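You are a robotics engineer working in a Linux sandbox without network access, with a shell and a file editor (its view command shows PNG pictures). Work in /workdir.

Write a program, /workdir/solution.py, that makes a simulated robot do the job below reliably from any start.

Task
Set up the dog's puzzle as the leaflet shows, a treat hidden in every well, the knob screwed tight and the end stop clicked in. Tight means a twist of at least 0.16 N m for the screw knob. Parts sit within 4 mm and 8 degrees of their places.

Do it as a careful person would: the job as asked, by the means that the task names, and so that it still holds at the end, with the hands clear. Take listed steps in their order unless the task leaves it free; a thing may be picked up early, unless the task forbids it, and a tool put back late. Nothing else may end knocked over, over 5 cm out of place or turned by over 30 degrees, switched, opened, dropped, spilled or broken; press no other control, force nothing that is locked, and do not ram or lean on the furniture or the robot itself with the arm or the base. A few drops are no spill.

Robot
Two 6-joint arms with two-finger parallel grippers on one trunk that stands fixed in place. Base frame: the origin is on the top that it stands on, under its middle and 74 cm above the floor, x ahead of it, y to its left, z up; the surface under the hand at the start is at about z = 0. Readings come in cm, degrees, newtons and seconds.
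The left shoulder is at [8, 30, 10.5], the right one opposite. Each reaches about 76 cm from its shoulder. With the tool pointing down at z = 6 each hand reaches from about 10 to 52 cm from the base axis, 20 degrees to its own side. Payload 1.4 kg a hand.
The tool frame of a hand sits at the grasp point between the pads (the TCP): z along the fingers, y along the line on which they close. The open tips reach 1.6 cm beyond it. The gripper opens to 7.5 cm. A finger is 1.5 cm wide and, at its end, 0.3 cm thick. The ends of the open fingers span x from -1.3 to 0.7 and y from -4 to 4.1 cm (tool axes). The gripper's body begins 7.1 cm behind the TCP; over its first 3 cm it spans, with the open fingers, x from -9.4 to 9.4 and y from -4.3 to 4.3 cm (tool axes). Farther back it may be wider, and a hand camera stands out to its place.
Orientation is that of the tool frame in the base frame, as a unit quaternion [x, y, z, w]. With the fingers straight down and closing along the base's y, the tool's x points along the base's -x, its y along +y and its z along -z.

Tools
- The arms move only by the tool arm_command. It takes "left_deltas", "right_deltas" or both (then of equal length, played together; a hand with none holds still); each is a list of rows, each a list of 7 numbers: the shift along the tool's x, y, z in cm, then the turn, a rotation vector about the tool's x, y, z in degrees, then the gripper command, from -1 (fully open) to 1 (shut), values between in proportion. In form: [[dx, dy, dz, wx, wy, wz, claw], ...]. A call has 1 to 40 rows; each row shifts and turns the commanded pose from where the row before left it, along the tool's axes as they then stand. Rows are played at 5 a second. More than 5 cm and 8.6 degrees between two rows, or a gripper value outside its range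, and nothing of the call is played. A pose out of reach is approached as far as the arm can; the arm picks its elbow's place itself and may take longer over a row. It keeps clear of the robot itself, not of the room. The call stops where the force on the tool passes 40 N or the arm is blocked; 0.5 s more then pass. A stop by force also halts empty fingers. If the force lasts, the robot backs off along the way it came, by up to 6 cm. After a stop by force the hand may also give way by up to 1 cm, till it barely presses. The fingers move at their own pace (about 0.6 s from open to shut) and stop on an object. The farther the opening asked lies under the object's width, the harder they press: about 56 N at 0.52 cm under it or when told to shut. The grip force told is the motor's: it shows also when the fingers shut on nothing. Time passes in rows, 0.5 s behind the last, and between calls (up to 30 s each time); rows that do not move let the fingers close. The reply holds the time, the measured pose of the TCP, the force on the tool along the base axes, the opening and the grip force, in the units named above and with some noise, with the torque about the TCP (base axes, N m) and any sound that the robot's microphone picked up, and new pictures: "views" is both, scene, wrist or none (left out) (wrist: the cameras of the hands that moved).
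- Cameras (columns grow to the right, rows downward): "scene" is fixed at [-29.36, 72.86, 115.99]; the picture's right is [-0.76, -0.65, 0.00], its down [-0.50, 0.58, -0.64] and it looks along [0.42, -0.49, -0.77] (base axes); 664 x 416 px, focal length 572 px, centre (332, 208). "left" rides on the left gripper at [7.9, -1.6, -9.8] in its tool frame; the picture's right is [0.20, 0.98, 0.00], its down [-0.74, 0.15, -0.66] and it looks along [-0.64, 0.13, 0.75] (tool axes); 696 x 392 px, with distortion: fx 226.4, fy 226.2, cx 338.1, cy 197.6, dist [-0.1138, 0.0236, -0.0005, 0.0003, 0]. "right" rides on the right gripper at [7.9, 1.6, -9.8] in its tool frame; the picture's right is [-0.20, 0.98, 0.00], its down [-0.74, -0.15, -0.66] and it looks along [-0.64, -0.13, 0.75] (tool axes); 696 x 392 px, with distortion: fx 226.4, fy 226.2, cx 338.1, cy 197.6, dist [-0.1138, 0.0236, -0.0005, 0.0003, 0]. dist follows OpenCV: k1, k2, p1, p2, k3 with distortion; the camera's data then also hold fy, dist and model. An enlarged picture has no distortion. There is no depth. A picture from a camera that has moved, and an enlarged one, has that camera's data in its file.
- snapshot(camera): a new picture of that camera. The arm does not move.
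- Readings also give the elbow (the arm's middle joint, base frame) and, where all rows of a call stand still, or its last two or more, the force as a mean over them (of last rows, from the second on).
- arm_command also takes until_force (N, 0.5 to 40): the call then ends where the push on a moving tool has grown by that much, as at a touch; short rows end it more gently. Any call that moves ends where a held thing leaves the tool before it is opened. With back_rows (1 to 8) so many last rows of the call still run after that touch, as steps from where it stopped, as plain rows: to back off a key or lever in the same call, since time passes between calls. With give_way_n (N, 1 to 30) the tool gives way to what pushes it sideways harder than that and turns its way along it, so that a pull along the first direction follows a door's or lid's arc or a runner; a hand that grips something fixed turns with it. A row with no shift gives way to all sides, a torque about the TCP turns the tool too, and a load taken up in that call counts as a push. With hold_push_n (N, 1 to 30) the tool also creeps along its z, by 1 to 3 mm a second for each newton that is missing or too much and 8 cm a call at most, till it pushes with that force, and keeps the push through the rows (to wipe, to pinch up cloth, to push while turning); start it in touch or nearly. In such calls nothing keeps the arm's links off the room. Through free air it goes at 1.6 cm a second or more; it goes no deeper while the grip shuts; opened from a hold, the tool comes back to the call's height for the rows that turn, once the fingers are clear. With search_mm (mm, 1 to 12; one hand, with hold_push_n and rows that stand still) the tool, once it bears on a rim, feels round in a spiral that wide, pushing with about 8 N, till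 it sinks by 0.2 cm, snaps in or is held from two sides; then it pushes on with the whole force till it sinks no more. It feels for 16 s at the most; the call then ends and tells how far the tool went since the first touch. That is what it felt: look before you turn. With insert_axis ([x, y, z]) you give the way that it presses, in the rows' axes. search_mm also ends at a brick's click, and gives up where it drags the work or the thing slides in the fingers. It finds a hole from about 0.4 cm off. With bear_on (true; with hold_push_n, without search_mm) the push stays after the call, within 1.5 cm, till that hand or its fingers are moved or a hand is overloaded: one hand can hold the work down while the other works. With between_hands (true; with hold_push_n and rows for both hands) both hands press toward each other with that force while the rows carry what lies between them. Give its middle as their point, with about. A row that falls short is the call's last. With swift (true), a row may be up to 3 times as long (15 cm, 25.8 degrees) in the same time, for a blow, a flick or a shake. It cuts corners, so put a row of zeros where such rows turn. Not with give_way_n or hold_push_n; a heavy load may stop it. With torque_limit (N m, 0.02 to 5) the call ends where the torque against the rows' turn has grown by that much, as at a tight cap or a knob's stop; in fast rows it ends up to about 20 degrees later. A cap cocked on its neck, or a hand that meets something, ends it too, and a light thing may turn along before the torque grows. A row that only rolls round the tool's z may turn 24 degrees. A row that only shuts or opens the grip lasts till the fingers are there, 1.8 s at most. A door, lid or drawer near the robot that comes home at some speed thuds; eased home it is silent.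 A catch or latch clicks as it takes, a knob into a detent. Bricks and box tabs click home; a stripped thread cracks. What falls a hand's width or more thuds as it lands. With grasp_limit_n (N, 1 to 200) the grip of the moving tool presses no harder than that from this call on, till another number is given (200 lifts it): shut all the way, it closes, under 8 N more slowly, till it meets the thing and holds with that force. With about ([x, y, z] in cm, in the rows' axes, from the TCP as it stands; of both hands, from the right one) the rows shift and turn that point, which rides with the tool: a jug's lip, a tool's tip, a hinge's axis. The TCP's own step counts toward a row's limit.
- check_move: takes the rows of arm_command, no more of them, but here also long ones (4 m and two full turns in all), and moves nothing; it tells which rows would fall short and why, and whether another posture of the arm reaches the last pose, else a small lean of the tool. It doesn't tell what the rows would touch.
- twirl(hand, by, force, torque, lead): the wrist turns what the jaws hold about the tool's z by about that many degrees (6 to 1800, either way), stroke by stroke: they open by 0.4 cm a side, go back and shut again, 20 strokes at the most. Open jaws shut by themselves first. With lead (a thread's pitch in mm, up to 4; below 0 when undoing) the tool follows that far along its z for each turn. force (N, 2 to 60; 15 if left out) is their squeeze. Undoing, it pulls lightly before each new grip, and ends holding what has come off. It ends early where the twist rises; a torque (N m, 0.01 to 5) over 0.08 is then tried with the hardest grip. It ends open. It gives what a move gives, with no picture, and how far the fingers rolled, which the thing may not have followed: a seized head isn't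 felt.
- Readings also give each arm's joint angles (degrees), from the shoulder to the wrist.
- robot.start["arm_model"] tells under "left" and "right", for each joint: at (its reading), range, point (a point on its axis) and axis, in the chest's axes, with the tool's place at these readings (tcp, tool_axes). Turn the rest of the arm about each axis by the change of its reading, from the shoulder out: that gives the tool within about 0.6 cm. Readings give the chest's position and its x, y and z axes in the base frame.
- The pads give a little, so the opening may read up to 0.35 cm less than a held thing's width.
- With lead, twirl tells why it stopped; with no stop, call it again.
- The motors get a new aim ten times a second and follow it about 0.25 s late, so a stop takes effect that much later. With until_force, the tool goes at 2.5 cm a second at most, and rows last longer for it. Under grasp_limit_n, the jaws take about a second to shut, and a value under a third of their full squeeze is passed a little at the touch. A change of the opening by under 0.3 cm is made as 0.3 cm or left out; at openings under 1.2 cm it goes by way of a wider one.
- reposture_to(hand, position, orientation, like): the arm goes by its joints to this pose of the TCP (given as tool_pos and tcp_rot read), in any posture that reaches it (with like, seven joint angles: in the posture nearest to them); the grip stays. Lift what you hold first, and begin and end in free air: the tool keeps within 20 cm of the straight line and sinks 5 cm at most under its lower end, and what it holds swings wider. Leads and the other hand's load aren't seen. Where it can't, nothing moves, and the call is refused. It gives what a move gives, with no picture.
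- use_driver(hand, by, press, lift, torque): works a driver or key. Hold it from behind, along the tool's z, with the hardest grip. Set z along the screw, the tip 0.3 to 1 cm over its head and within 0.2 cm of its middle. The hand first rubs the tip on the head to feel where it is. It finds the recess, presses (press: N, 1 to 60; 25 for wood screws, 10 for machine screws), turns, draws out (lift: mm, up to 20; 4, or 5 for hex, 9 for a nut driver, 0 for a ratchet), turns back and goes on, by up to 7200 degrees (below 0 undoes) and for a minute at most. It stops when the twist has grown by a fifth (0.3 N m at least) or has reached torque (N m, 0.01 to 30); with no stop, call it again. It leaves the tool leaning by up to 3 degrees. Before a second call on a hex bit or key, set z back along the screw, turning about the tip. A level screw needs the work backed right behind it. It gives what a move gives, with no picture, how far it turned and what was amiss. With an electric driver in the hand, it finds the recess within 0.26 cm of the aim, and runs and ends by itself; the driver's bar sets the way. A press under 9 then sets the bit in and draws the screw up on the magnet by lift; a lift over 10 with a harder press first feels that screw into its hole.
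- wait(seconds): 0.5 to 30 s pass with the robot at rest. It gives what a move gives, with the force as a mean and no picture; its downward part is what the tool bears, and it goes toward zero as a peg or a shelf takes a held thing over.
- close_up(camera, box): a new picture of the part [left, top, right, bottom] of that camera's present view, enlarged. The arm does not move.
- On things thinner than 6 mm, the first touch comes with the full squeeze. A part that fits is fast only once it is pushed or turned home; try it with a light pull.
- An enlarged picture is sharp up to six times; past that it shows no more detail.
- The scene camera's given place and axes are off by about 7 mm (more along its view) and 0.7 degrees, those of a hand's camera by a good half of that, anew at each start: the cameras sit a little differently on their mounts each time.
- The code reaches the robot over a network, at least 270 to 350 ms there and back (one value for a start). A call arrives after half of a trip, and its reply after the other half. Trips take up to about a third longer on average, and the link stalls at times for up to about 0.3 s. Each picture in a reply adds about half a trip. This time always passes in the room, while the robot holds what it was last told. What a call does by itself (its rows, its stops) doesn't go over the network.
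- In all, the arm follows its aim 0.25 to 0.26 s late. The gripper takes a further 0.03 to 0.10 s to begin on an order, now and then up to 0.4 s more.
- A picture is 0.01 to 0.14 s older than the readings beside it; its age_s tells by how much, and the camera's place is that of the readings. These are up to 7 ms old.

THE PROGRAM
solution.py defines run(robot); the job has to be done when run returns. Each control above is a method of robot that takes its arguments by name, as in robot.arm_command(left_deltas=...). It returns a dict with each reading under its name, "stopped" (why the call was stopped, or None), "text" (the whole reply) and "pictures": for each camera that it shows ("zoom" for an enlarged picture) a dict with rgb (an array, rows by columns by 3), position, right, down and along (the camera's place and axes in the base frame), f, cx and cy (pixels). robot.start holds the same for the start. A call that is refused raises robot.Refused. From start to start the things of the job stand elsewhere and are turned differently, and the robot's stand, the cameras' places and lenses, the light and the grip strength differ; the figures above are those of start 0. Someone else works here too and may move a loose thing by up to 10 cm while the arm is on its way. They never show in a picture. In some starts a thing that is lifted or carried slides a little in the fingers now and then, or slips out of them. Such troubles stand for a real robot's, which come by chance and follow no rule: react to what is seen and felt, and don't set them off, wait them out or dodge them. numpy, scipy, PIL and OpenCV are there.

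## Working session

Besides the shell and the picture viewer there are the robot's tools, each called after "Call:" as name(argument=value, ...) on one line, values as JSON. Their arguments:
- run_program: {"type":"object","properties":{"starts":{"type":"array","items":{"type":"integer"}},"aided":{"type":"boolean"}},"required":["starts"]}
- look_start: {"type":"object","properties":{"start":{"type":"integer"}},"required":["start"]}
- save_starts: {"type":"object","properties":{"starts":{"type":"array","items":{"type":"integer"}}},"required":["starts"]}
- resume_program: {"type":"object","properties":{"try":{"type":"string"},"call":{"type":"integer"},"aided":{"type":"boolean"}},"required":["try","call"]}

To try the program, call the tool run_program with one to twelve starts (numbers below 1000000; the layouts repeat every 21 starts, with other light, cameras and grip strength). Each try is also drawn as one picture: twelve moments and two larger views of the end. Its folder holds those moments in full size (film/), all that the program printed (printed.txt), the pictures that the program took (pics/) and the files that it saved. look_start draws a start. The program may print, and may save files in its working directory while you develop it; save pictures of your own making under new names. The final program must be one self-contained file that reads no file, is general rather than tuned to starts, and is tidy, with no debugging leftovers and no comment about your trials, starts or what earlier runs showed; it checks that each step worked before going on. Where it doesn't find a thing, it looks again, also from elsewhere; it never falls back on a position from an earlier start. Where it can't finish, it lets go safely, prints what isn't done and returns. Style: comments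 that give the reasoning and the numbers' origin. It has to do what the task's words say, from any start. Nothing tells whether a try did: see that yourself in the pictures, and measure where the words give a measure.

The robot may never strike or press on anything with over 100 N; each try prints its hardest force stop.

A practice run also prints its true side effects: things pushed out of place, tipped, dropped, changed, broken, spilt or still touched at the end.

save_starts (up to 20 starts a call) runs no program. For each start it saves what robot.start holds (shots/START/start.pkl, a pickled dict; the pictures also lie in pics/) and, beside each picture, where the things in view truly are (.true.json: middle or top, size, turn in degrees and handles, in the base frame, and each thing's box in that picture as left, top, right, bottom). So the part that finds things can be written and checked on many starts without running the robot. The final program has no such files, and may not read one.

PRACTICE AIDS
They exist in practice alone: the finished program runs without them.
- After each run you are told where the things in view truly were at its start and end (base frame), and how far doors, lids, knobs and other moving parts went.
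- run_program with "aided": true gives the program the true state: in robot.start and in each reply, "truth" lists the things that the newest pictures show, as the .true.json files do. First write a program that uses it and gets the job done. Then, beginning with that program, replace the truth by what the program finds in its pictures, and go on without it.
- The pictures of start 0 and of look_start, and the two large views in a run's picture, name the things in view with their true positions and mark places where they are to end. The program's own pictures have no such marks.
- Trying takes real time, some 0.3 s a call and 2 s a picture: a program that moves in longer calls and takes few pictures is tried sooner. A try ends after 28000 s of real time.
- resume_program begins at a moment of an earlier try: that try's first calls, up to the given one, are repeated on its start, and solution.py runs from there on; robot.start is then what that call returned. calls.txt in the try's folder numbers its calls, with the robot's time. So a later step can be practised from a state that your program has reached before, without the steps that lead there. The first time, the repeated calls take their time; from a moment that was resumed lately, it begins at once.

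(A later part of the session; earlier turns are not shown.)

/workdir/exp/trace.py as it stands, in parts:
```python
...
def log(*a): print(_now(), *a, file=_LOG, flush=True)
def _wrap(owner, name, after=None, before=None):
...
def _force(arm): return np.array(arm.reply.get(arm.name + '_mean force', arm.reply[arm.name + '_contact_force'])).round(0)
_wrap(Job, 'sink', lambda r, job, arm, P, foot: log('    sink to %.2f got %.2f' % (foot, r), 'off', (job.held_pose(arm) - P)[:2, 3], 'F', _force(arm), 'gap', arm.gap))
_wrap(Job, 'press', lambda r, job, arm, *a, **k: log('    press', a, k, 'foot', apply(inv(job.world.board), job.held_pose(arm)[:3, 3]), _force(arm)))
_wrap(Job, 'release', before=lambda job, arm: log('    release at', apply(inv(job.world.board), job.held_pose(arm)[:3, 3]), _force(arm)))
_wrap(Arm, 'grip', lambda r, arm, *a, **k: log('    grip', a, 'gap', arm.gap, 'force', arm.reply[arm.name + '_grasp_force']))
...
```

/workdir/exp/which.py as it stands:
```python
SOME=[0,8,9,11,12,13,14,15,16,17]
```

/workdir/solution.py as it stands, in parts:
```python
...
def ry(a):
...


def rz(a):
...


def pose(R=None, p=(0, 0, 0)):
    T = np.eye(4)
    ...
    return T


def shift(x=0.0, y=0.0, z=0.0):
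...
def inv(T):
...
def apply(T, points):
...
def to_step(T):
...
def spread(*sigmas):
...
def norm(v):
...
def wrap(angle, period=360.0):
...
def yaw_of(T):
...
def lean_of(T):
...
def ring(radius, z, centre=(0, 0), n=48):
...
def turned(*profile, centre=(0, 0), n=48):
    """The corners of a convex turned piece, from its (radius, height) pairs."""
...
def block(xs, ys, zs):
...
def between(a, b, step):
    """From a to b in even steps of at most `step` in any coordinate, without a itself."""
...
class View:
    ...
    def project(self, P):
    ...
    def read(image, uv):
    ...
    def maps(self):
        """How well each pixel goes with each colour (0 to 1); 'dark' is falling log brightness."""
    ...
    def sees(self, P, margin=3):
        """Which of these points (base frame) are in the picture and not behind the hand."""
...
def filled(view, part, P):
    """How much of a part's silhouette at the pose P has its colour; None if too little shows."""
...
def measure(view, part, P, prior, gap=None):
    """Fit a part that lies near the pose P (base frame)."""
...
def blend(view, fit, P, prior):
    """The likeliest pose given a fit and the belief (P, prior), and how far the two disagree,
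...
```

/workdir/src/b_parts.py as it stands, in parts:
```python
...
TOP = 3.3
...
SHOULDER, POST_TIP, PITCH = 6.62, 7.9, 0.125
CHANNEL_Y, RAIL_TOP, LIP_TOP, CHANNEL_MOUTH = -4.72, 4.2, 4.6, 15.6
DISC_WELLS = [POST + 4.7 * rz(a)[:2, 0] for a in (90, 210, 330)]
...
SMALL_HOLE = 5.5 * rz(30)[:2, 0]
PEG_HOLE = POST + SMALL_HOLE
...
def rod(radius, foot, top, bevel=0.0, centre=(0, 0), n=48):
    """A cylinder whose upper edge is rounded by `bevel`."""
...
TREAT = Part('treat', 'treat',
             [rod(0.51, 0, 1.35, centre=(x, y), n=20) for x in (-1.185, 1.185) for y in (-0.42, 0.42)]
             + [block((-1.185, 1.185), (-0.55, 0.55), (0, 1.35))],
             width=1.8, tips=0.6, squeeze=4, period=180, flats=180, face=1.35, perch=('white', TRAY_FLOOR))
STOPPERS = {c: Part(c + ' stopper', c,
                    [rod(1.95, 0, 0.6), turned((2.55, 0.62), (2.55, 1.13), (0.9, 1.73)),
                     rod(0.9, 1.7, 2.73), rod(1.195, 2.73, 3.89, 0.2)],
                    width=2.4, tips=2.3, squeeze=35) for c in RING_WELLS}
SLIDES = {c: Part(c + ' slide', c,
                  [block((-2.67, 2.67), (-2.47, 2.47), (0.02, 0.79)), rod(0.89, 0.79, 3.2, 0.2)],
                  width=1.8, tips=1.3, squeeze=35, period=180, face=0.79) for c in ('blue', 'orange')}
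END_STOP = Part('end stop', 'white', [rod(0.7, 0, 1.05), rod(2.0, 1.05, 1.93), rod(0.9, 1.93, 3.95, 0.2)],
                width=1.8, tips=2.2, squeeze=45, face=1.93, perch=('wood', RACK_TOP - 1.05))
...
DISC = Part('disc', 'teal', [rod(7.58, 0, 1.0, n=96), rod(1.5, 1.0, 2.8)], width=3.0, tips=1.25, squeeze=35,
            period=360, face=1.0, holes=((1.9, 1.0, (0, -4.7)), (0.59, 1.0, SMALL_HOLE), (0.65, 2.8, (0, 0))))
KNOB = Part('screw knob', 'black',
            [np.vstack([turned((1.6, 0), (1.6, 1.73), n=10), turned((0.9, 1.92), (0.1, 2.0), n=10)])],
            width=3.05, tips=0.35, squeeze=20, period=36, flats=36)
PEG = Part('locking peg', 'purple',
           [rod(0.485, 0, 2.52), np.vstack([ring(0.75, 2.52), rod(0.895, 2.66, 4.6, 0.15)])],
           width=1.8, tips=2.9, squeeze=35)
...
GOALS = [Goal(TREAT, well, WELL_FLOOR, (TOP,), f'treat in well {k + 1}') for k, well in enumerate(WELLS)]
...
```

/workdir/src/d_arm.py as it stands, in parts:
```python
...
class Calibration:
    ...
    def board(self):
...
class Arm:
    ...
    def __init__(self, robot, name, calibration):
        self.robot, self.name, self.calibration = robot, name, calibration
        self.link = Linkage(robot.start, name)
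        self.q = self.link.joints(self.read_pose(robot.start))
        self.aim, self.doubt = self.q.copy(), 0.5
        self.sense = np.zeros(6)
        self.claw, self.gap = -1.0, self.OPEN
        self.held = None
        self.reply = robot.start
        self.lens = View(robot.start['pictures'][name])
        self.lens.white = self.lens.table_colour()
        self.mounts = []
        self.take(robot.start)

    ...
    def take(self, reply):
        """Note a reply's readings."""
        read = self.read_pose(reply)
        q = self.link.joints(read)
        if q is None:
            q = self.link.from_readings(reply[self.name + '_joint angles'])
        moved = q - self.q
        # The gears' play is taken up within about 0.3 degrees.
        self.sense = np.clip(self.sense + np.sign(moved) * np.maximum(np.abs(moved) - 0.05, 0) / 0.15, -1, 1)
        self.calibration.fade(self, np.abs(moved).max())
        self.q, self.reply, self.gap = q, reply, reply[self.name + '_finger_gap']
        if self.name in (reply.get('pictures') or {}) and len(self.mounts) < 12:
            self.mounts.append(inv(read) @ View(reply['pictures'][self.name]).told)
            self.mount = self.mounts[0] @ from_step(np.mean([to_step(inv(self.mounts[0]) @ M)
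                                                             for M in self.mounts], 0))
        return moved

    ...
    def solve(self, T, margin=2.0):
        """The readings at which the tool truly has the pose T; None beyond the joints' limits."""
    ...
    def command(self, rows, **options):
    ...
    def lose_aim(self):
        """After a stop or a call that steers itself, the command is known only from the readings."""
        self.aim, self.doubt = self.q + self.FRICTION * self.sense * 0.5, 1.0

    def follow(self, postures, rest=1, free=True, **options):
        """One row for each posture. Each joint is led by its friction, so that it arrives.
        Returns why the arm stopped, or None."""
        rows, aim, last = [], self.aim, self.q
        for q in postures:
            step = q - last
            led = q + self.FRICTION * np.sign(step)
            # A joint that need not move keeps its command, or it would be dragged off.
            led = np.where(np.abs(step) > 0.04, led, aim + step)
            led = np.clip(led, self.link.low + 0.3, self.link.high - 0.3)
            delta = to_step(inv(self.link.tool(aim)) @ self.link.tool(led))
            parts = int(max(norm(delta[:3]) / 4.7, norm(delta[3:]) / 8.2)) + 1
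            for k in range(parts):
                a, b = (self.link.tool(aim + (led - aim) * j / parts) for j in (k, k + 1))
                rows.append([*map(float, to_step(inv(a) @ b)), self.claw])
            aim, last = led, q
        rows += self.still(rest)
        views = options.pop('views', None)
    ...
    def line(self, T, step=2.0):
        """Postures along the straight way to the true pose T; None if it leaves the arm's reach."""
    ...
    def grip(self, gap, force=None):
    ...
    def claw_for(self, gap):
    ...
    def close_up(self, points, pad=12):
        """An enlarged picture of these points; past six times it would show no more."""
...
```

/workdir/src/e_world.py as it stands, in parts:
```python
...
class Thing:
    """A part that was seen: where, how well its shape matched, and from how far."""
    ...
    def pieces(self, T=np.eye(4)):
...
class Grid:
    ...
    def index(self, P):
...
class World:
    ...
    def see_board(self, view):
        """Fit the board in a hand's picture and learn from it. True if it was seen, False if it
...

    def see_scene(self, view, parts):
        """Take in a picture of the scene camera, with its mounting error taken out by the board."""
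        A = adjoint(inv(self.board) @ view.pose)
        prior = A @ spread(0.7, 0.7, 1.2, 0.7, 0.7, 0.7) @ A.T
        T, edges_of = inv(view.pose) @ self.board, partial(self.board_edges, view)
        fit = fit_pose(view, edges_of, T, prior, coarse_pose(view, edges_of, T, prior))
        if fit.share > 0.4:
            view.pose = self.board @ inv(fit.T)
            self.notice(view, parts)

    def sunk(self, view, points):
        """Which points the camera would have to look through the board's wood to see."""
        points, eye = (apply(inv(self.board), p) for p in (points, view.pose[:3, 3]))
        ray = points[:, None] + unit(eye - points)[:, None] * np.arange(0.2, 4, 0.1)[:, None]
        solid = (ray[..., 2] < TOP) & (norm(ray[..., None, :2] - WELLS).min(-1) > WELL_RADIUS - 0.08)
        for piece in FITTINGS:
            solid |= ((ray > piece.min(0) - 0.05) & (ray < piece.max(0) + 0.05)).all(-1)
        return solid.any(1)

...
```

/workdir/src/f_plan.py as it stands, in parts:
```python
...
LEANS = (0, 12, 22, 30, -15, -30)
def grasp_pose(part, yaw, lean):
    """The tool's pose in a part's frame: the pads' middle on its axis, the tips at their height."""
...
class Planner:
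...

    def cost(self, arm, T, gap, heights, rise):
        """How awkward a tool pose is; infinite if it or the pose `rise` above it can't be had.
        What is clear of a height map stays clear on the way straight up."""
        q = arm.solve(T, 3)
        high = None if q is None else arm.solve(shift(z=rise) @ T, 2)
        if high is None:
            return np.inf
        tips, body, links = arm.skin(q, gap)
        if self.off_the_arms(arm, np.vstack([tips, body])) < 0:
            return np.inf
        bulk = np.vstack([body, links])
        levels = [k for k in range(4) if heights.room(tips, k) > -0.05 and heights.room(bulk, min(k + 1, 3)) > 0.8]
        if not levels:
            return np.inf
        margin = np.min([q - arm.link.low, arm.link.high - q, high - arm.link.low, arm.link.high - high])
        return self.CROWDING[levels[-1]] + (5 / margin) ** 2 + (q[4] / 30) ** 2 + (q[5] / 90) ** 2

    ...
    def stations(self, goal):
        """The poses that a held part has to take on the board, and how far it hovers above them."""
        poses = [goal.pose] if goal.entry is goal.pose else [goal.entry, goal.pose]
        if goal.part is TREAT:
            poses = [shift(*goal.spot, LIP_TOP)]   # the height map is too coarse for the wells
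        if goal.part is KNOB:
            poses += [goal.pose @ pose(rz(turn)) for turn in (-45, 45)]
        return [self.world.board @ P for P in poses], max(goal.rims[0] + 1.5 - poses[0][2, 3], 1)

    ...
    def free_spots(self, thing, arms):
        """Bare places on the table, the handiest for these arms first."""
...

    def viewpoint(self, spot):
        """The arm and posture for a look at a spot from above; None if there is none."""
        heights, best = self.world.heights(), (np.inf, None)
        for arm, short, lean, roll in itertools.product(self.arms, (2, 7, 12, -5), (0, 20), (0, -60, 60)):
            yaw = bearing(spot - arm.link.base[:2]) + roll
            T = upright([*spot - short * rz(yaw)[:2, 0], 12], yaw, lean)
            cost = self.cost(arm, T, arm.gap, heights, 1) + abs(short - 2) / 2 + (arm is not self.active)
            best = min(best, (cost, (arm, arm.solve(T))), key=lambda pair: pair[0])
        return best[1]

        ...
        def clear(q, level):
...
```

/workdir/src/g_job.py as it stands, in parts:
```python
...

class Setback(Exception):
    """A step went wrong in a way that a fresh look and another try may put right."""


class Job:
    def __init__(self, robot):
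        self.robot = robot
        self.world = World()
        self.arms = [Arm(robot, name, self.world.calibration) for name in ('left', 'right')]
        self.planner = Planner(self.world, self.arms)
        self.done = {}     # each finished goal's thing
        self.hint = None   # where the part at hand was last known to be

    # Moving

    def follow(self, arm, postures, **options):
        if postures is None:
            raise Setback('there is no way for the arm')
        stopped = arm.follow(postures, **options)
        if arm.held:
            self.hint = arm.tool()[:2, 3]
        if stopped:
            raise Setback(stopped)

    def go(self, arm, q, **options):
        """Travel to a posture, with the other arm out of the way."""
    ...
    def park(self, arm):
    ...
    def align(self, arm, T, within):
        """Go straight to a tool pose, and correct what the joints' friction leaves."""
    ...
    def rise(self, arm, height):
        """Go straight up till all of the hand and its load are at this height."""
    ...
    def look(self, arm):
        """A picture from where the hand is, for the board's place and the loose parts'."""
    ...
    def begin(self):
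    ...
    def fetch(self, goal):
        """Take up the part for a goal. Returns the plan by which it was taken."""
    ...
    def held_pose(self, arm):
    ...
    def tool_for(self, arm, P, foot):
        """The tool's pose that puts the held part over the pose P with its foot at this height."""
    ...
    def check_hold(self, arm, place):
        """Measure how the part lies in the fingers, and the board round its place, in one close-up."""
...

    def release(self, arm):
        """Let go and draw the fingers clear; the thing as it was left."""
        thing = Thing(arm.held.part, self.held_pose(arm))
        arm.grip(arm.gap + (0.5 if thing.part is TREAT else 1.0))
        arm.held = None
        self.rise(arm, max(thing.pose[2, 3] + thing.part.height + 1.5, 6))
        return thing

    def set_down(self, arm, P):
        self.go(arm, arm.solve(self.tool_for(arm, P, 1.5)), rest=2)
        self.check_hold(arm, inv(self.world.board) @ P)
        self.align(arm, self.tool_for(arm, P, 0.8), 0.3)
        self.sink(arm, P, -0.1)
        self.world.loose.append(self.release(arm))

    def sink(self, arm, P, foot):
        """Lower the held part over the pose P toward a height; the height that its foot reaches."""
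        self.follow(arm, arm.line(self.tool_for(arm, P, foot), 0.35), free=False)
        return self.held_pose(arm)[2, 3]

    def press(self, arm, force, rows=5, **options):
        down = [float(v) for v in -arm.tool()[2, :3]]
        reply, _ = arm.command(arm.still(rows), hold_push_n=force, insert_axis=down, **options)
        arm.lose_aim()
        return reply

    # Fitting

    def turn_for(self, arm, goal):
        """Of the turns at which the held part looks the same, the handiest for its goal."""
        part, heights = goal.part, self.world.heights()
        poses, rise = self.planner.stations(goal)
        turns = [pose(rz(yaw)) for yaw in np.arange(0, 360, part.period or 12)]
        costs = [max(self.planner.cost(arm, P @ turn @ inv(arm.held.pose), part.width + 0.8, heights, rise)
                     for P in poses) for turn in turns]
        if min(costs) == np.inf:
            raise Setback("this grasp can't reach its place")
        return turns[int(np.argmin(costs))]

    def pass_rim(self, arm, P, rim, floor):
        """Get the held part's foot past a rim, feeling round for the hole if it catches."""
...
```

View /workdir/tmp/a.png

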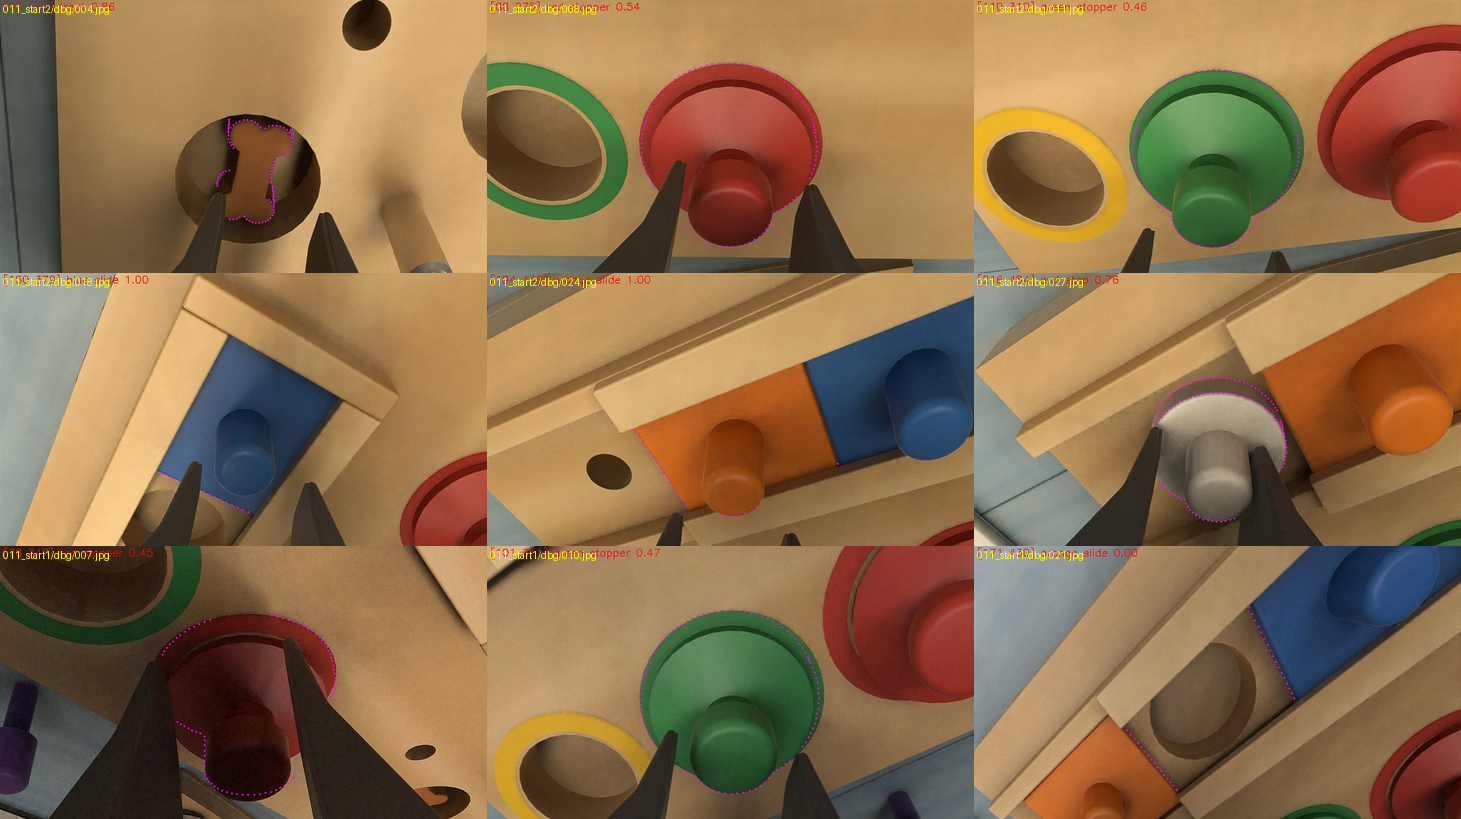

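```bash
cd /workdir && python3 tmp/t5.py 011_start1 "orange slide" 161 169 | tail -n 9; python3 tmp/t5.py 011_start0 "blue slide" 151 161 | tail -n 11
```

```text
161 arm_command [(array([15.67, -4.56,  5.9 ]), 1.0, 1)] [0.0, -1.1, -2.0]
162 arm_command [(array([15.67, -4.56,  6.1 ]), 1.0, 1)] [-0.5, -0.5, -3.3]
163 arm_command [(array([15.67, -4.56,  5.4 ]), 1.0, 0)] [-0.5, 0.2, 1.2]
164 arm_command [(array([15.77, -4.55,  5.2 ]), 1.0, 0)] [0.1, 0.5, 1.9]
165 arm_command [(array([15.77, -4.55,  4.9 ]), 1.0, 0)] [-0.8, 0.6, 1.6]
166 arm_command [(array([15.77, -4.55,  4.9 ]), 1.0, 0)] [0.8, -1.8, 3.1]
167 arm_command [(array([14.97, -4.68,  5.1 ]), 0.0, 1)] [2.6, -4.1, 0.1]
168 arm_command [(array([14.87, -4.68,  4.9 ]), 1.0, 0)] [1.7, -3.6, -0.1]
169 arm_command [(array([14.87, -4.68,  4.9 ]), 1.0, 0)] [0.3, -0.3, -2.4]
151 arm_command [(array([15.82, -4.78,  6.4 ]), 0.0, 0)] [1.1, -3.9, 1.2]
152 arm_command [(array([15.42, -4.97,  5.9 ]), -1.0, 1)] [-1.4, 2.7, -0.2]
153 arm_command [(array([15.82, -4.78,  5.3 ]), -1.0, 0)] [1.6, -5.7, 1.8]
154 arm_command [(array([15.92, -4.78,  5.3 ]), 0.0, 0)] [1.3, -5.5, 2.5]
155 arm_command [(array([15.92, -4.78,  4.9 ]), 0.0, 0)] [1.5, -4.1, -0.4]
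156 arm_command [(array([15.92, -4.78,  4.9 ]), 0.0, 0)] [0.0, -0.5, 0.2]
157 arm_command [(array([14.92, -4.76,  4.9 ]), 0.0, 0)] [1.9, -6.2, 1.1]
158 arm_command [(array([13.62, -4.74,  4.9 ]), 0.0, 0)] [2.0, -6.0, 1.3]
159 arm_command [(array([12.32, -4.72,  4.9 ]), -1.0, 1)] [2.0, -4.9, 0.9]
160 arm_command [(array([12.32, -4.72,  4.9 ]), -1.0, 0)] [1.3, -3.6, 0.7]
161 arm_command [(array([12.32, -4.72,  4.9 ]), -1.0, 0)] [-3.7, 4.9, -2.4]
```

```bash
cd /workdir && cp -r src /tmp/src_ctx4 && python3 - <<'E'
import re
def sub(f,a,b,n=1):
    s=open(f).read(); assert s.count(a)>=1,(f,a); open(f,'w').write(s.replace(a,b) if n==0 else s.replace(a,b,n))
sub('src/b_parts.py','CHANNEL_Y, RAIL_TOP, LIP_TOP, CHANNEL_MOUTH = -4.72,','CHANNEL_Y, RAIL_TOP, LIP_TOP, CHANNEL_MOUTH = -4.7,')
sub('src/b_parts.py','''[rod(1.95, 0, 0.6), turned((2.55, 0.62), (2.55, 1.13), (0.9, 1.73)),
                     rod(0.9, 1.7, 2.73), rod(1.195, 2.73, 3.89, 0.2)],
                    width=2.4, tips=2.3, squeeze=35)''','''[rod(1.95, 0, 0.6), rod(2.55, 0.62, 1.13), turned((2.3, 1.22), (0.9, 1.73)),
                     rod(0.9, 1.7, 2.73), rod(1.195, 2.73, 3.89, 0.2)],
                    width=2.4, tips=2.3, squeeze=35, face=1.13)''')
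sub('src/d_arm.py','''            # A joint that need not move keeps its command, or it would be dragged off.
            led = np.where(np.abs(step) > 0.04, led, aim + step)
''','''            # A joint that need not move keeps its command, short of what would drag it off.
            kept = np.clip(aim + step, q - 1.3 * self.FRICTION, q + 1.3 * self.FRICTION)
            led = np.where(np.abs(step) > 0.04, led, kept)
''')
sub('src/d_arm.py','''        self.held = None
        self.reply = robot.start
''','''        self.held, self.heard = None, ''
        self.reply = robot.start
''')
sub('src/d_arm.py','''        if self.name in (reply.get('pictures') or {}) and len''','''        self.heard += str(reply.get('heard') or '')
        if self.name in (reply.get('pictures') or {}) and len''')
sub('src/d_arm.py','''        """After a stop or a call that steers itself, the command is known only from the readings."""
        self.aim, self.doubt = self.q + self.FRICTION * self.sense * 0.5, 1.0''','''        """After a stop the robot takes the measured pose for its command."""
        self.aim, self.doubt = self.q.copy(), 1.0''')
s=open('src/e_world.py').read()
a=s.index('    def see_scene'); b=s.index('    def sunk')
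open('src/e_world.py','w').write(s[:a]+s[b:])
sub('src/f_plan.py','''    def cost(self, arm, T, gap, heights, rise):
        """How awkward a tool pose is; infinite if it or the pose `rise` above it can't be had.
        What is clear of a height map stays clear on the way straight up."""
        q = arm.solve(T, 3)
        high = None if q is None else arm.solve(shift(z=rise) @ T, 2)''','''    def cost(self, arm, T, gap, heights, rise, spare=3):
        """How awkward a tool pose is; infinite if it or the pose `rise` above it can't be had with
        `spare` degrees left in each joint. What is clear of a height map stays so on the way up."""
        q = arm.solve(T, spare)
        high = None if q is None else arm.solve(shift(z=rise) @ T, spare)''')
sub('src/f_plan.py','''        poses = [goal.pose] if goal.entry is goal.pose else [goal.entry, goal.pose]
''','''        poses = [goal.entry]
''')
sub('src/f_plan.py','''    def viewpoint(self, spot):''','''    def best_turn(self, arm, poses, rise, period):
        """The handiest turn of the held part, in steps of `period`, for these poses, and its cost.
        A grasp never comes out quite as planned, so it is granted a little more than a plan."""
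        heights, gap = self.world.heights(), arm.held.part.width + 0.8
        turns = [pose(rz(yaw)) for yaw in np.arange(0, 360, period or 9)]
        costs = [max(self.cost(arm, shift(z=0.5) @ P @ turn @ inv(arm.held.pose), gap, heights, rise - 0.5, 1.2)
                     for P in poses) for turn in turns]
        return turns[int(np.argmin(costs))], min(costs)

    def pusher(self, part, xs):
        """The arm, and its shut fingers' poses, for pushing a slide's knob while its middle runs over
        these places along the channel. The blade that they form lies across the channel."""
        heights, best = self.world.heights(), (np.inf, None, None)
        for arm, side, skew, lean in itertools.product(self.arms, (90, 270), (0, -18, 18, -32, 32), LEANS):
            # The knob's radius and half the blade make 1.4; the blade's middle is 0.35 behind the pads'.
            grasp = shift(1.4, 0, 0.15) @ grasp_pose(part, side + skew, lean) @ shift(x=0.35)
            poses = [self.world.board @ shift(x, CHANNEL_Y, TOP) @ grasp for x in xs]
            cost = max(self.cost(arm, T, 0, heights, 3) for T in poses)
            cost += (skew / 15) ** 2 + (lean / 20) ** 2 + (arm is not self.active)
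            best = min(best, (cost, arm, poses), key=lambda choice: choice[0])
        return best[1:]

    def viewpoint(self, spot):''')

s=open('src/g_job.py').read()
s=s.replace('''class Setback(Exception):
    """A step went wrong in a way that a fresh look and another try may put right."""

''','''class Setback(Exception):
    """A step went wrong in a way that a fresh look and another try may put right."""


def likeliest_offset(misses, weights):
    """Where to try for a hole next, given the offsets at which the part has caught. A hole lies
    about 0.1 cm from where it is seen and takes a part from 0.13 cm off; the arm hits a spot to
    about 0.08 cm. `weights` tell how much each axis matters."""
    spots = block(np.linspace(-0.4, 0.4, 21), np.linspace(-0.4, 0.4, 21), [0])[:, :2]
    belief = (1 + (norm(spots) / 0.15) ** 2) ** -2.5
    for miss in misses:
        belief *= 1 - 0.9 * np.exp(-(norm((spots - miss) * weights) / 0.13) ** 4)
    return spots[np.argmax(np.exp(-(norm(spots[:, None] - spots) / 0.13) ** 2) @ belief)]

''')
s=s.replace('''        self.hint = None   # where the part at hand was last known to be
''','''        self.hint = None   # where the part at hand was last known to be
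        self.caught = []   # parts that the board holds, so that they must not be lifted
''')
s=s.replace('''        stopped = arm.follow(postures, **options)
        if arm.held:
            self.hint = arm.tool()[:2, 3]
''','''        stopped = arm.follow(postures, **options)
        if arm.held:
            self.hint = self.held_pose(arm)[:2, 3]
''')
a=s.index('    def release(self'); 
s=s[:a]+'''    def release(self, arm):
        """Let go and draw the fingers clear; the thing as it was left."""
        # The push is taken off first, or the hand would drop as the fingers open.
        arm.follow([arm.q], free=False)
        thing = Thing(arm.held.part, self.held_pose(arm))
        arm.grip(arm.gap + (0.5 if thing.part is TREAT else 1.0))
        arm.held = None
        self.rise(arm, max(thing.pose[2, 3] + thing.part.height + 1.5, 6))
        return thing

    def set_down(self, arm, P):
        self.go(arm, arm.solve(self.tool_for(arm, P, 1.5), 1), rest=2)
        self.check_hold(arm, inv(self.world.board) @ P)
        self.align(arm, self.tool_for(arm, P, 0.8), 0.3)
        self.sink(arm, P, -0.2)
        self.world.loose.append(self.release(arm))

    def put_aside(self, arm):
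        """Set the held part down on a bare spot of the table."""
        self.rise(arm, 5.8)
        for spot in self.planner.free_spots(Thing(arm.held.part, self.held_pose(arm)), [arm]):
            turn, cost = self.planner.best_turn(arm, [shift(*spot)], 2.5, 0)
            if cost < np.inf:
                return self.set_down(arm, shift(*spot) @ turn)
        raise Setback('there is no room to put it down')

    def sink(self, arm, P, foot):
        """Lower the held part over the pose P toward a height; the height that its foot reaches.
        The arm gives about 1 cm to 8 N, so whatever is in the way is only pressed lightly."""
        self.follow(arm, arm.line(self.tool_for(arm, P, foot), 0.3), free=False)
        return self.held_pose(arm)[2, 3]

    # Fitting

    def pass_rim(self, arm, P, rim, floor, misses):
        """Get the held part's foot past a rim. The holes have no chamfer, so where it catches it is
        lifted and tried a little to the side. `misses` gathers those tries, in the board's axes."""
        axes = self.world.board[:2, :2]
        weights = [0.2, 1] if arm.held.part in SLIDES.values() else [1, 1]
        for _ in range(5):
            Q = shift(*axes @ likeliest_offset(misses, weights)) @ P
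            self.align(arm, self.tool_for(arm, Q, rim + 0.35), 0.05)
            # Caught, it seems to sink by up to 0.25 cm, as the arm flexes.
            if self.sink(arm, Q, rim - 0.9) < rim - 0.38:
                return Q
            misses.append((self.held_pose(arm) - P)[:2, 3] @ axes)
        return None

    def small_hole(self, arm, views):
        """Where the disc's small hole is in the board's frame: the disc may have turned."""
        disc = next(thing for thing in self.world.placed if thing.part is DISC)
        for view, turn in zip(views, (15, 1.5)):
            view.blocked = view.blocked + arm.held.pieces(inv(view.mount))
            P, prior = self.world.board @ disc.pose, spread(0.05, 0.05, 0.05, 0.2, 0.2, turn)
            fit = measure(view, DISC, P, prior)
            if fit.share > 0.5:
                disc.pose = inv(self.world.board) @ blend(view, fit, P, prior)[0]
        return apply(disc.pose, [*SMALL_HOLE, 0])[:2]

    def enter(self, arm, goal):
        """Bring the held part past all its rims. Returns its pose there."""
        world, part = self.world, goal.part
        turn, cost = self.planner.best_turn(arm, *self.planner.stations(goal), part.period)
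        if cost == np.inf:
            raise Setback("this grasp can't reach its place")
        hover = LIP_TOP + 1 if part is TREAT else goal.rims[0] + 1.5
        entry, misses = goal.entry @ turn, {rim: [] for rim in goal.rims}
        self.go(arm, arm.solve(self.tool_for(arm, world.board @ entry, hover), 1), rest=2)
        for _ in range(4):
            views = [self.look(arm), self.check_hold(arm, entry)]
            P = world.board @ (shift(*self.small_hole(arm, views) - PEG_HOLE) if part is PEG else np.eye(4)) @ entry
            for rim in goal.rims:
                if part is PEG and rim == TOP:
                    # In the disc's hole, it turns the disc along with it.
                    P = world.board @ entry
                Q = self.pass_rim(arm, P, rim, goal.foot, misses[rim])
                if Q is None:
                    break
            else:
                # Half of what the hole has pushed it aside is taken over, so that it doesn't bind.
                return shift(*(self.held_pose(arm) - Q)[:2, 3] / 2) @ Q
            self.follow(arm, arm.line(shift(z=hover - self.held_pose(arm)[2, 3]) @ arm.tool(), 1.0), rest=2)
        raise Setback("it won't go in")

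    def click_in(self, arm, goal, P):
        """Press the end stop in, harder each time, until its click is heard."""
        for force in (20, 30, 36):
            # The rows lead deep enough for the arm's give; the force ends them.
            postures = arm.line(self.tool_for(arm, P, goal.foot - force / 6), 0.25)
            if postures:
                arm.follow(postures, free=False, until_force=force)
            if 'snap' in arm.heard or 'click' in arm.heard:
                self.caught.append(goal.part)
                return
        raise Setback("it doesn't click")

    def screw(self, arm, P):
        """Turn the knob down its thread stroke by stroke, until a fresh grip can't turn it further."""
        heights, foot = self.world.heights(), self.held_pose(arm)[2, 3]
        grasp = grasp_pose(KNOB, yaw_of(inv(arm.held.pose) @ pose(ry(180))), 0)

        def tool(turn, foot):
            return self.tool_for(arm, P @ pose(rz(turn)), max(foot, SHOULDER))

        def last_flat(way):
            turn = 0
            while abs(turn) < 216 and self.planner.cost(arm, tool(turn + way, 0), 4, heights, 2, 1.5) < np.inf:
                turn += way
            return turn

        back, end = last_flat(36), last_flat(-36)
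        if back == end:
            raise Setback("the wrist can't turn it")
        self.caught.append(KNOB)
        turn, total, resisted = 0, 0, False
        # The thread takes 0.8 cm, or about six turns; the last of them are made slowly.
        while total < 12 * 360:
            arc = np.arange(turn, end - 1, -7.2 if total < 4 * 360 else -3.6)[1:]
            postures = [arm.solve(tool(a, foot + (a - turn) / 360 * PITCH - 0.08), 0.5) for a in arc]
            postures = [q for q in postures if q is not None]
            # 0.25 N m beyond the friction leaves a margin over the 0.16 N m that count as tight.
            stopped = postures and arm.follow(postures, free=False, torque_limit=0.25)
            middle = (turn + end) / 2
            reached = middle + wrap(yaw_of(inv(P) @ self.held_pose(arm)) - middle)
            total += turn - reached
            foot += (reached - turn) / 360 * PITCH
            self.trace_stroke(arm, stopped, total, foot)
            if stopped and resisted and turn - reached < 20:
                return
            resisted = bool(stopped)
            arm.grip(KNOB.width + 1.0)
            arm.held.pose = inv(grasp)
            turn = reached + 36 * ((back - reached + 2) // 36)
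            way_back = between(np.array([reached]), np.array([turn]), 7.5)
            self.follow(arm, [q for a in way_back if (q := arm.solve(tool(a[0], foot + 0.05), 0.5)) is not None])
            self.align(arm, tool(turn, foot), 0.08)
            arm.grip(0, 15)
        raise Setback("it doesn't get tight")

    def trace_stroke(self, *a):
        pass

    def fit(self, arm, goal):
        """Put the held part in its place and let go."""
        part, arm.heard = goal.part, ''
        P = self.enter(arm, goal)
        if part is END_STOP:
            self.click_in(arm, goal, P)
        elif part is KNOB:
            self.screw(arm, P)
        else:
            # Deeper in a well, the fingers would meet its rim; a treat drops the last 0.45 cm.
            self.sink(arm, P, goal.foot + (0.45 if part is TREAT else -0.3))
        if part in SLIDES.values():
            self.caught.append(part)
        self.release(arm)

    def push_home(self, goal, beyond):
        """Run a slide up the channel, to the closed end or to the slide before it. Gripped, it would
        jam under the lips at a degree's tilt, so the shut fingers only push its knob; they start
        behind the mouth and end `beyond` its place, which the arm's give takes up."""
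        self.world.placed = [*self.done.values(), Thing(goal.part, goal.entry)]
        xs = (CHANNEL_MOUTH + 1.2, goal.spot[0] - beyond, goal.spot[0] + 1.2)
        arm, poses = self.planner.pusher(goal.part, xs)
        if arm is None:
            raise Setback('no hand can push it')
        start, end, off = poses
        arm.claw = arm.claw_for(0)
        self.go(arm, arm.solve(shift(z=2.8) @ start, 1), rest=2)
        self.look(arm)
        self.align(arm, start, 0.15)
        self.follow(arm, arm.line(end, 0.5), rest=3, free=False)
        self.follow(arm, arm.line(off, 0.7))
        self.rise(arm, 8)
        arm.grip(5)
        self.hint = arm.tool()[:2, 3]

    # Checking

    def shows_seated(self, arm, goal):
        """Does a close-up from where the hand is show a goal's part in its place?"""
        world, part = self.world, goal.part
        self.look(arm)
        view = arm.close_up(apply(world.board @ goal.pose, np.vstack([part.corners, ring(3.5, 0)])))
        world.see_board(view)
        view.sunk = partial(world.sunk, view)
        P = world.board @ goal.pose
        prior = spread(0.15, 0.15, 0.15, 1.5, 1.5, {0: 0.1, KNOB.period: 12}.get(part.period, 3))
        fit = measure(view, part, P, prior)
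        if fit.count < 8 or fit.share < 0.45:
            return False
        miss = np.abs(to_step(inv(P) @ blend(view, fit, P, prior)[0]))
        # The end stop's flange only passes slides that are within 0.15 cm of their places.
        allowed = [0.18 if part in SLIDES.values() else 0.5, 0.5, 0.3, 6, 6, 180 if part is KNOB else 8]
        self.trace_seat(view, goal, fit, miss)
        return bool((miss < allowed).all())

    def trace_seat(self, *a):
        pass

    def is_seated(self, goal):
        """Is a goal's part in its place? A no has to be borne out from another viewpoint."""
        spot = apply(self.world.board, goal.pose[:3, 3])[:2]
        if self.hint is None or norm(self.hint - spot) > 6:
            return False
        self.world.placed = [*self.done.values(), Thing(goal.part, goal.pose)]
        if self.shows_seated(self.planner.active, goal):
            return True
        stance = self.planner.viewpoint(spot)
        if stance:
            self.go(*stance, rest=2)
        return bool(stance) and self.shows_seated(stance[0], goal)

    # The whole

    def recover(self):
        """After a setback: put down what is still held, and get the hand clear."""
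        arm = self.planner.active
        if arm.held and abs(arm.gap - arm.held.part.width) < 0.45 and arm.held.part not in self.caught:
            self.put_aside(arm)
        else:
            arm.follow([arm.q], free=False)
            arm.held = None
            arm.grip(max(arm.gap, 2.5) + 1)
            self.rise(arm, 6)

    def advance(self, goal, attempt):
        """Do what is next to be done for a goal whose part isn't in its place."""
        if goal.part not in self.caught:
            self.world.placed = list(self.done.values())
            plan = self.fetch(goal)
            if plan.halfway is not None:
                return self.set_down(plan.arm, plan.halfway)
            self.fit(plan.arm, goal)
        if goal.part in SLIDES.values():
            self.push_home(goal, min(1 + 0.5 * attempt, 2))

    def finish(self, goal):
        """Bring a goal's part to its place, starting over from wherever a setback leaves it."""
        self.hint, trouble = None, None
        for attempt in range(10):
            try:
                if trouble:
                    self.recover()
                    trouble = None
                if self.is_seated(goal):
                    self.done[goal] = self.world.placed[-1]
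                    return
                self.advance(goal, attempt)
            except (Setback, self.robot.Refused) as setback:
                trouble = setback
                if goal.part is KNOB and KNOB in self.caught:
                    break   # it may look seated without being tight
        raise Setback(f'{goal.name}: {trouble or "it is not seen in its place"}')

    def withdraw(self):
        """Put down whatever is held and fold both arms away."""
        if self.planner.active.held:
            self.recover()
        for arm in self.arms:
            self.park(arm)


def run(robot):
    job = Job(robot)
    try:
        job.begin()
        for goal in GOALS:
            job.finish(goal)
    except (Setback, robot.Refused) as setback:
        print(f'Stopped at {setback}.')
    try:
        job.withdraw()
    except (Setback, robot.Refused) as setback:
        print(f'The hands are not folded away: {setback}.')
    undone = [goal.name for goal in GOALS if goal not in job.done]
    print(f'Not done: {", ".join(undone)}.' if undone else 'The puzzle is set up.')
'''
s=s.replace("def pass_rim(self, arm, P, rim, floor, misses):","def pass_rim(self, arm, P, rim, misses):").replace("self.pass_rim(arm, P, rim, goal.foot, misses[rim])","self.pass_rim(arm, P, rim, misses[rim])")
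open('src/g_job.py','w').write(s)
sub('exp/trace.py',"""_wrap(Job, 'press', lambda r, job, arm, *a, **k: log('    press', a, k, 'foot', apply(inv(job.world.board), job.held_pose(arm)[:3, 3]), _force(arm)))
""","""def _seat(r, job, view, goal, fit, miss):
    P = job.world.board @ goal.pose; pts = apply(P, np.vstack([ring(r_, 1.35, n=int(12 * r_) + 1) for r_ in (0, .4, .8, 1.2, 1.6)]))
    ok = view.sees(pts) & ~view.sunk(pts); c = view.read(view.maps[goal.part.colour], view.project(pts))
    log('    SEAT', goal.name, '%d/%d' % (fit.count, fit.expected), miss, 'filled', filled(view, goal.part, P), 'disc %.2f of %d' % (c[ok].mean() if ok.any() else -1, ok.sum()))
_wrap(Job, 'trace_seat', _seat)
_wrap(Job, 'shows_seated', lambda r, job, arm, goal: log('    shows_seated', r))
_wrap(Job, 'pass_rim', lambda r, job, arm, P, rim, misses: log('    RIM', arm.held.part.name, rim, 'missed', len(misses), *misses[-5:], 'IN' if r is not None else 'out', (job.held_pose(arm) - P)[:2, 3] @ job.world.board[:2, :2]))
_wrap(Planner, 'pusher', lambda r, pl, part, xs: log('  pusher', r[0] and (r[0].name, yaw_of(inv(pl.world.board) @ r[1][0]), 180 - lean_of(r[1][0]))))
def _followed(r, arm, postures, **k):
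    if r or k.get('until_force') or k.get('rest') == 3: log('    FOLLOW', k, 'tool', apply(inv(_ST['job'].world.board), arm.tool()[:3, 3]), _force(arm), (r or '')[:150])
_wrap(Arm, 'follow', _followed)
""")
E
cat > exp/only.py <<'E'
GOALS[:] = [GOALS[i] for i in SOME]
E
echo "SOME=[0,8,11,12,13,14,15,16,17]" > exp/which.py
tools/build.sh exp/trace.py && python3 -m pyflakes solution.py 2>/dev/null | head; python3 tmp/t4.py 011_start2 | grep -i stopper;  python3 tmp/t4.py 011_start1 | grep -i stopper
```

```text
5 red stopper 136/136 [-0.   -0.02 -0.01 -0.33  0.07 -0.  ] z-0.01 (array([-0.  ,  0.14, -0.07]), 0) 0.1s
6 red stopper 126/126 [ 0.02 -0.02 -0.01  0.15  0.02 -0.04] z4.82 (array([ 0.15,  0.13, -0.03]), 0) 0.1s
7 red stopper 117/118 [ 0.02 -0.25  0.05 -4.14 -0.15  0.01] z3.80 (array([ 0.19,  0.07, -0.06]), 0) 0.1s
8 red stopper 105/120 [ 0.03 -0.12 -0.03 -1.36 -0.26  0.  ] z2.67 (array([ 0.16,  0.1 , -0.09]), 0) 0.4s
9 green stopper 143/143 [ 0.08 -0.03 -0.09 -0.08 -0.27 -0.  ] z-0.09 (array([ 0.05,  0.02, -0.15]), 0) 0.1s
10 green stopper 111/119 [ 0.12 -0.01 -0.03 -0.21 -0.27  0.01] z4.94 (array([ 0.18,  0.06, -0.01]), 0) 0.1s
11 green stopper 112/137 [ 0.09 -0.07 -0.04 -0.1  -1.27  0.  ] z2.66 (array([ 0.19,  0.12, -0.1 ]), 0) 0.5s
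5 red stopper 152/152 [ 0.09  0.    0.   -0.06 -0.18 -0.  ] z0.00 (array([ 0.01, -0.1 , -0.05]), 0) 0.1s
6 red stopper 124/124 [ 0.08  0.02  0.01 -0.13 -0.14  0.02] z4.21 (array([ 0.08, -0.02, -0.05]), 0) 0.1s
7 red stopper 92/105 [ 0.34  0.16  0.36  3.4  -7.5  -0.  ] z3.06 (array([ 0.02, -0.08, -0.11]), 0) 0.4s
8 green stopper 126/126 [ 0.01 -0.03  0.01 -0.22 -0.15 -0.  ] z0.01 (array([-0.02,  0.01, -0.04]), 0) 0.1s
9 green stopper 107/107 [-0.04 -0.01  0.08  0.07  0.02 -0.01] z5.00 (array([ 0.03, -0.03, -0.06]), 0) 0.1s
10 green stopper 87/112 [ 0.03 -0.05  0.04 -0.59 -1.97 -0.  ] z2.74 (array([ 0.05,  0.  , -0.01]), 0) 0.4s
```

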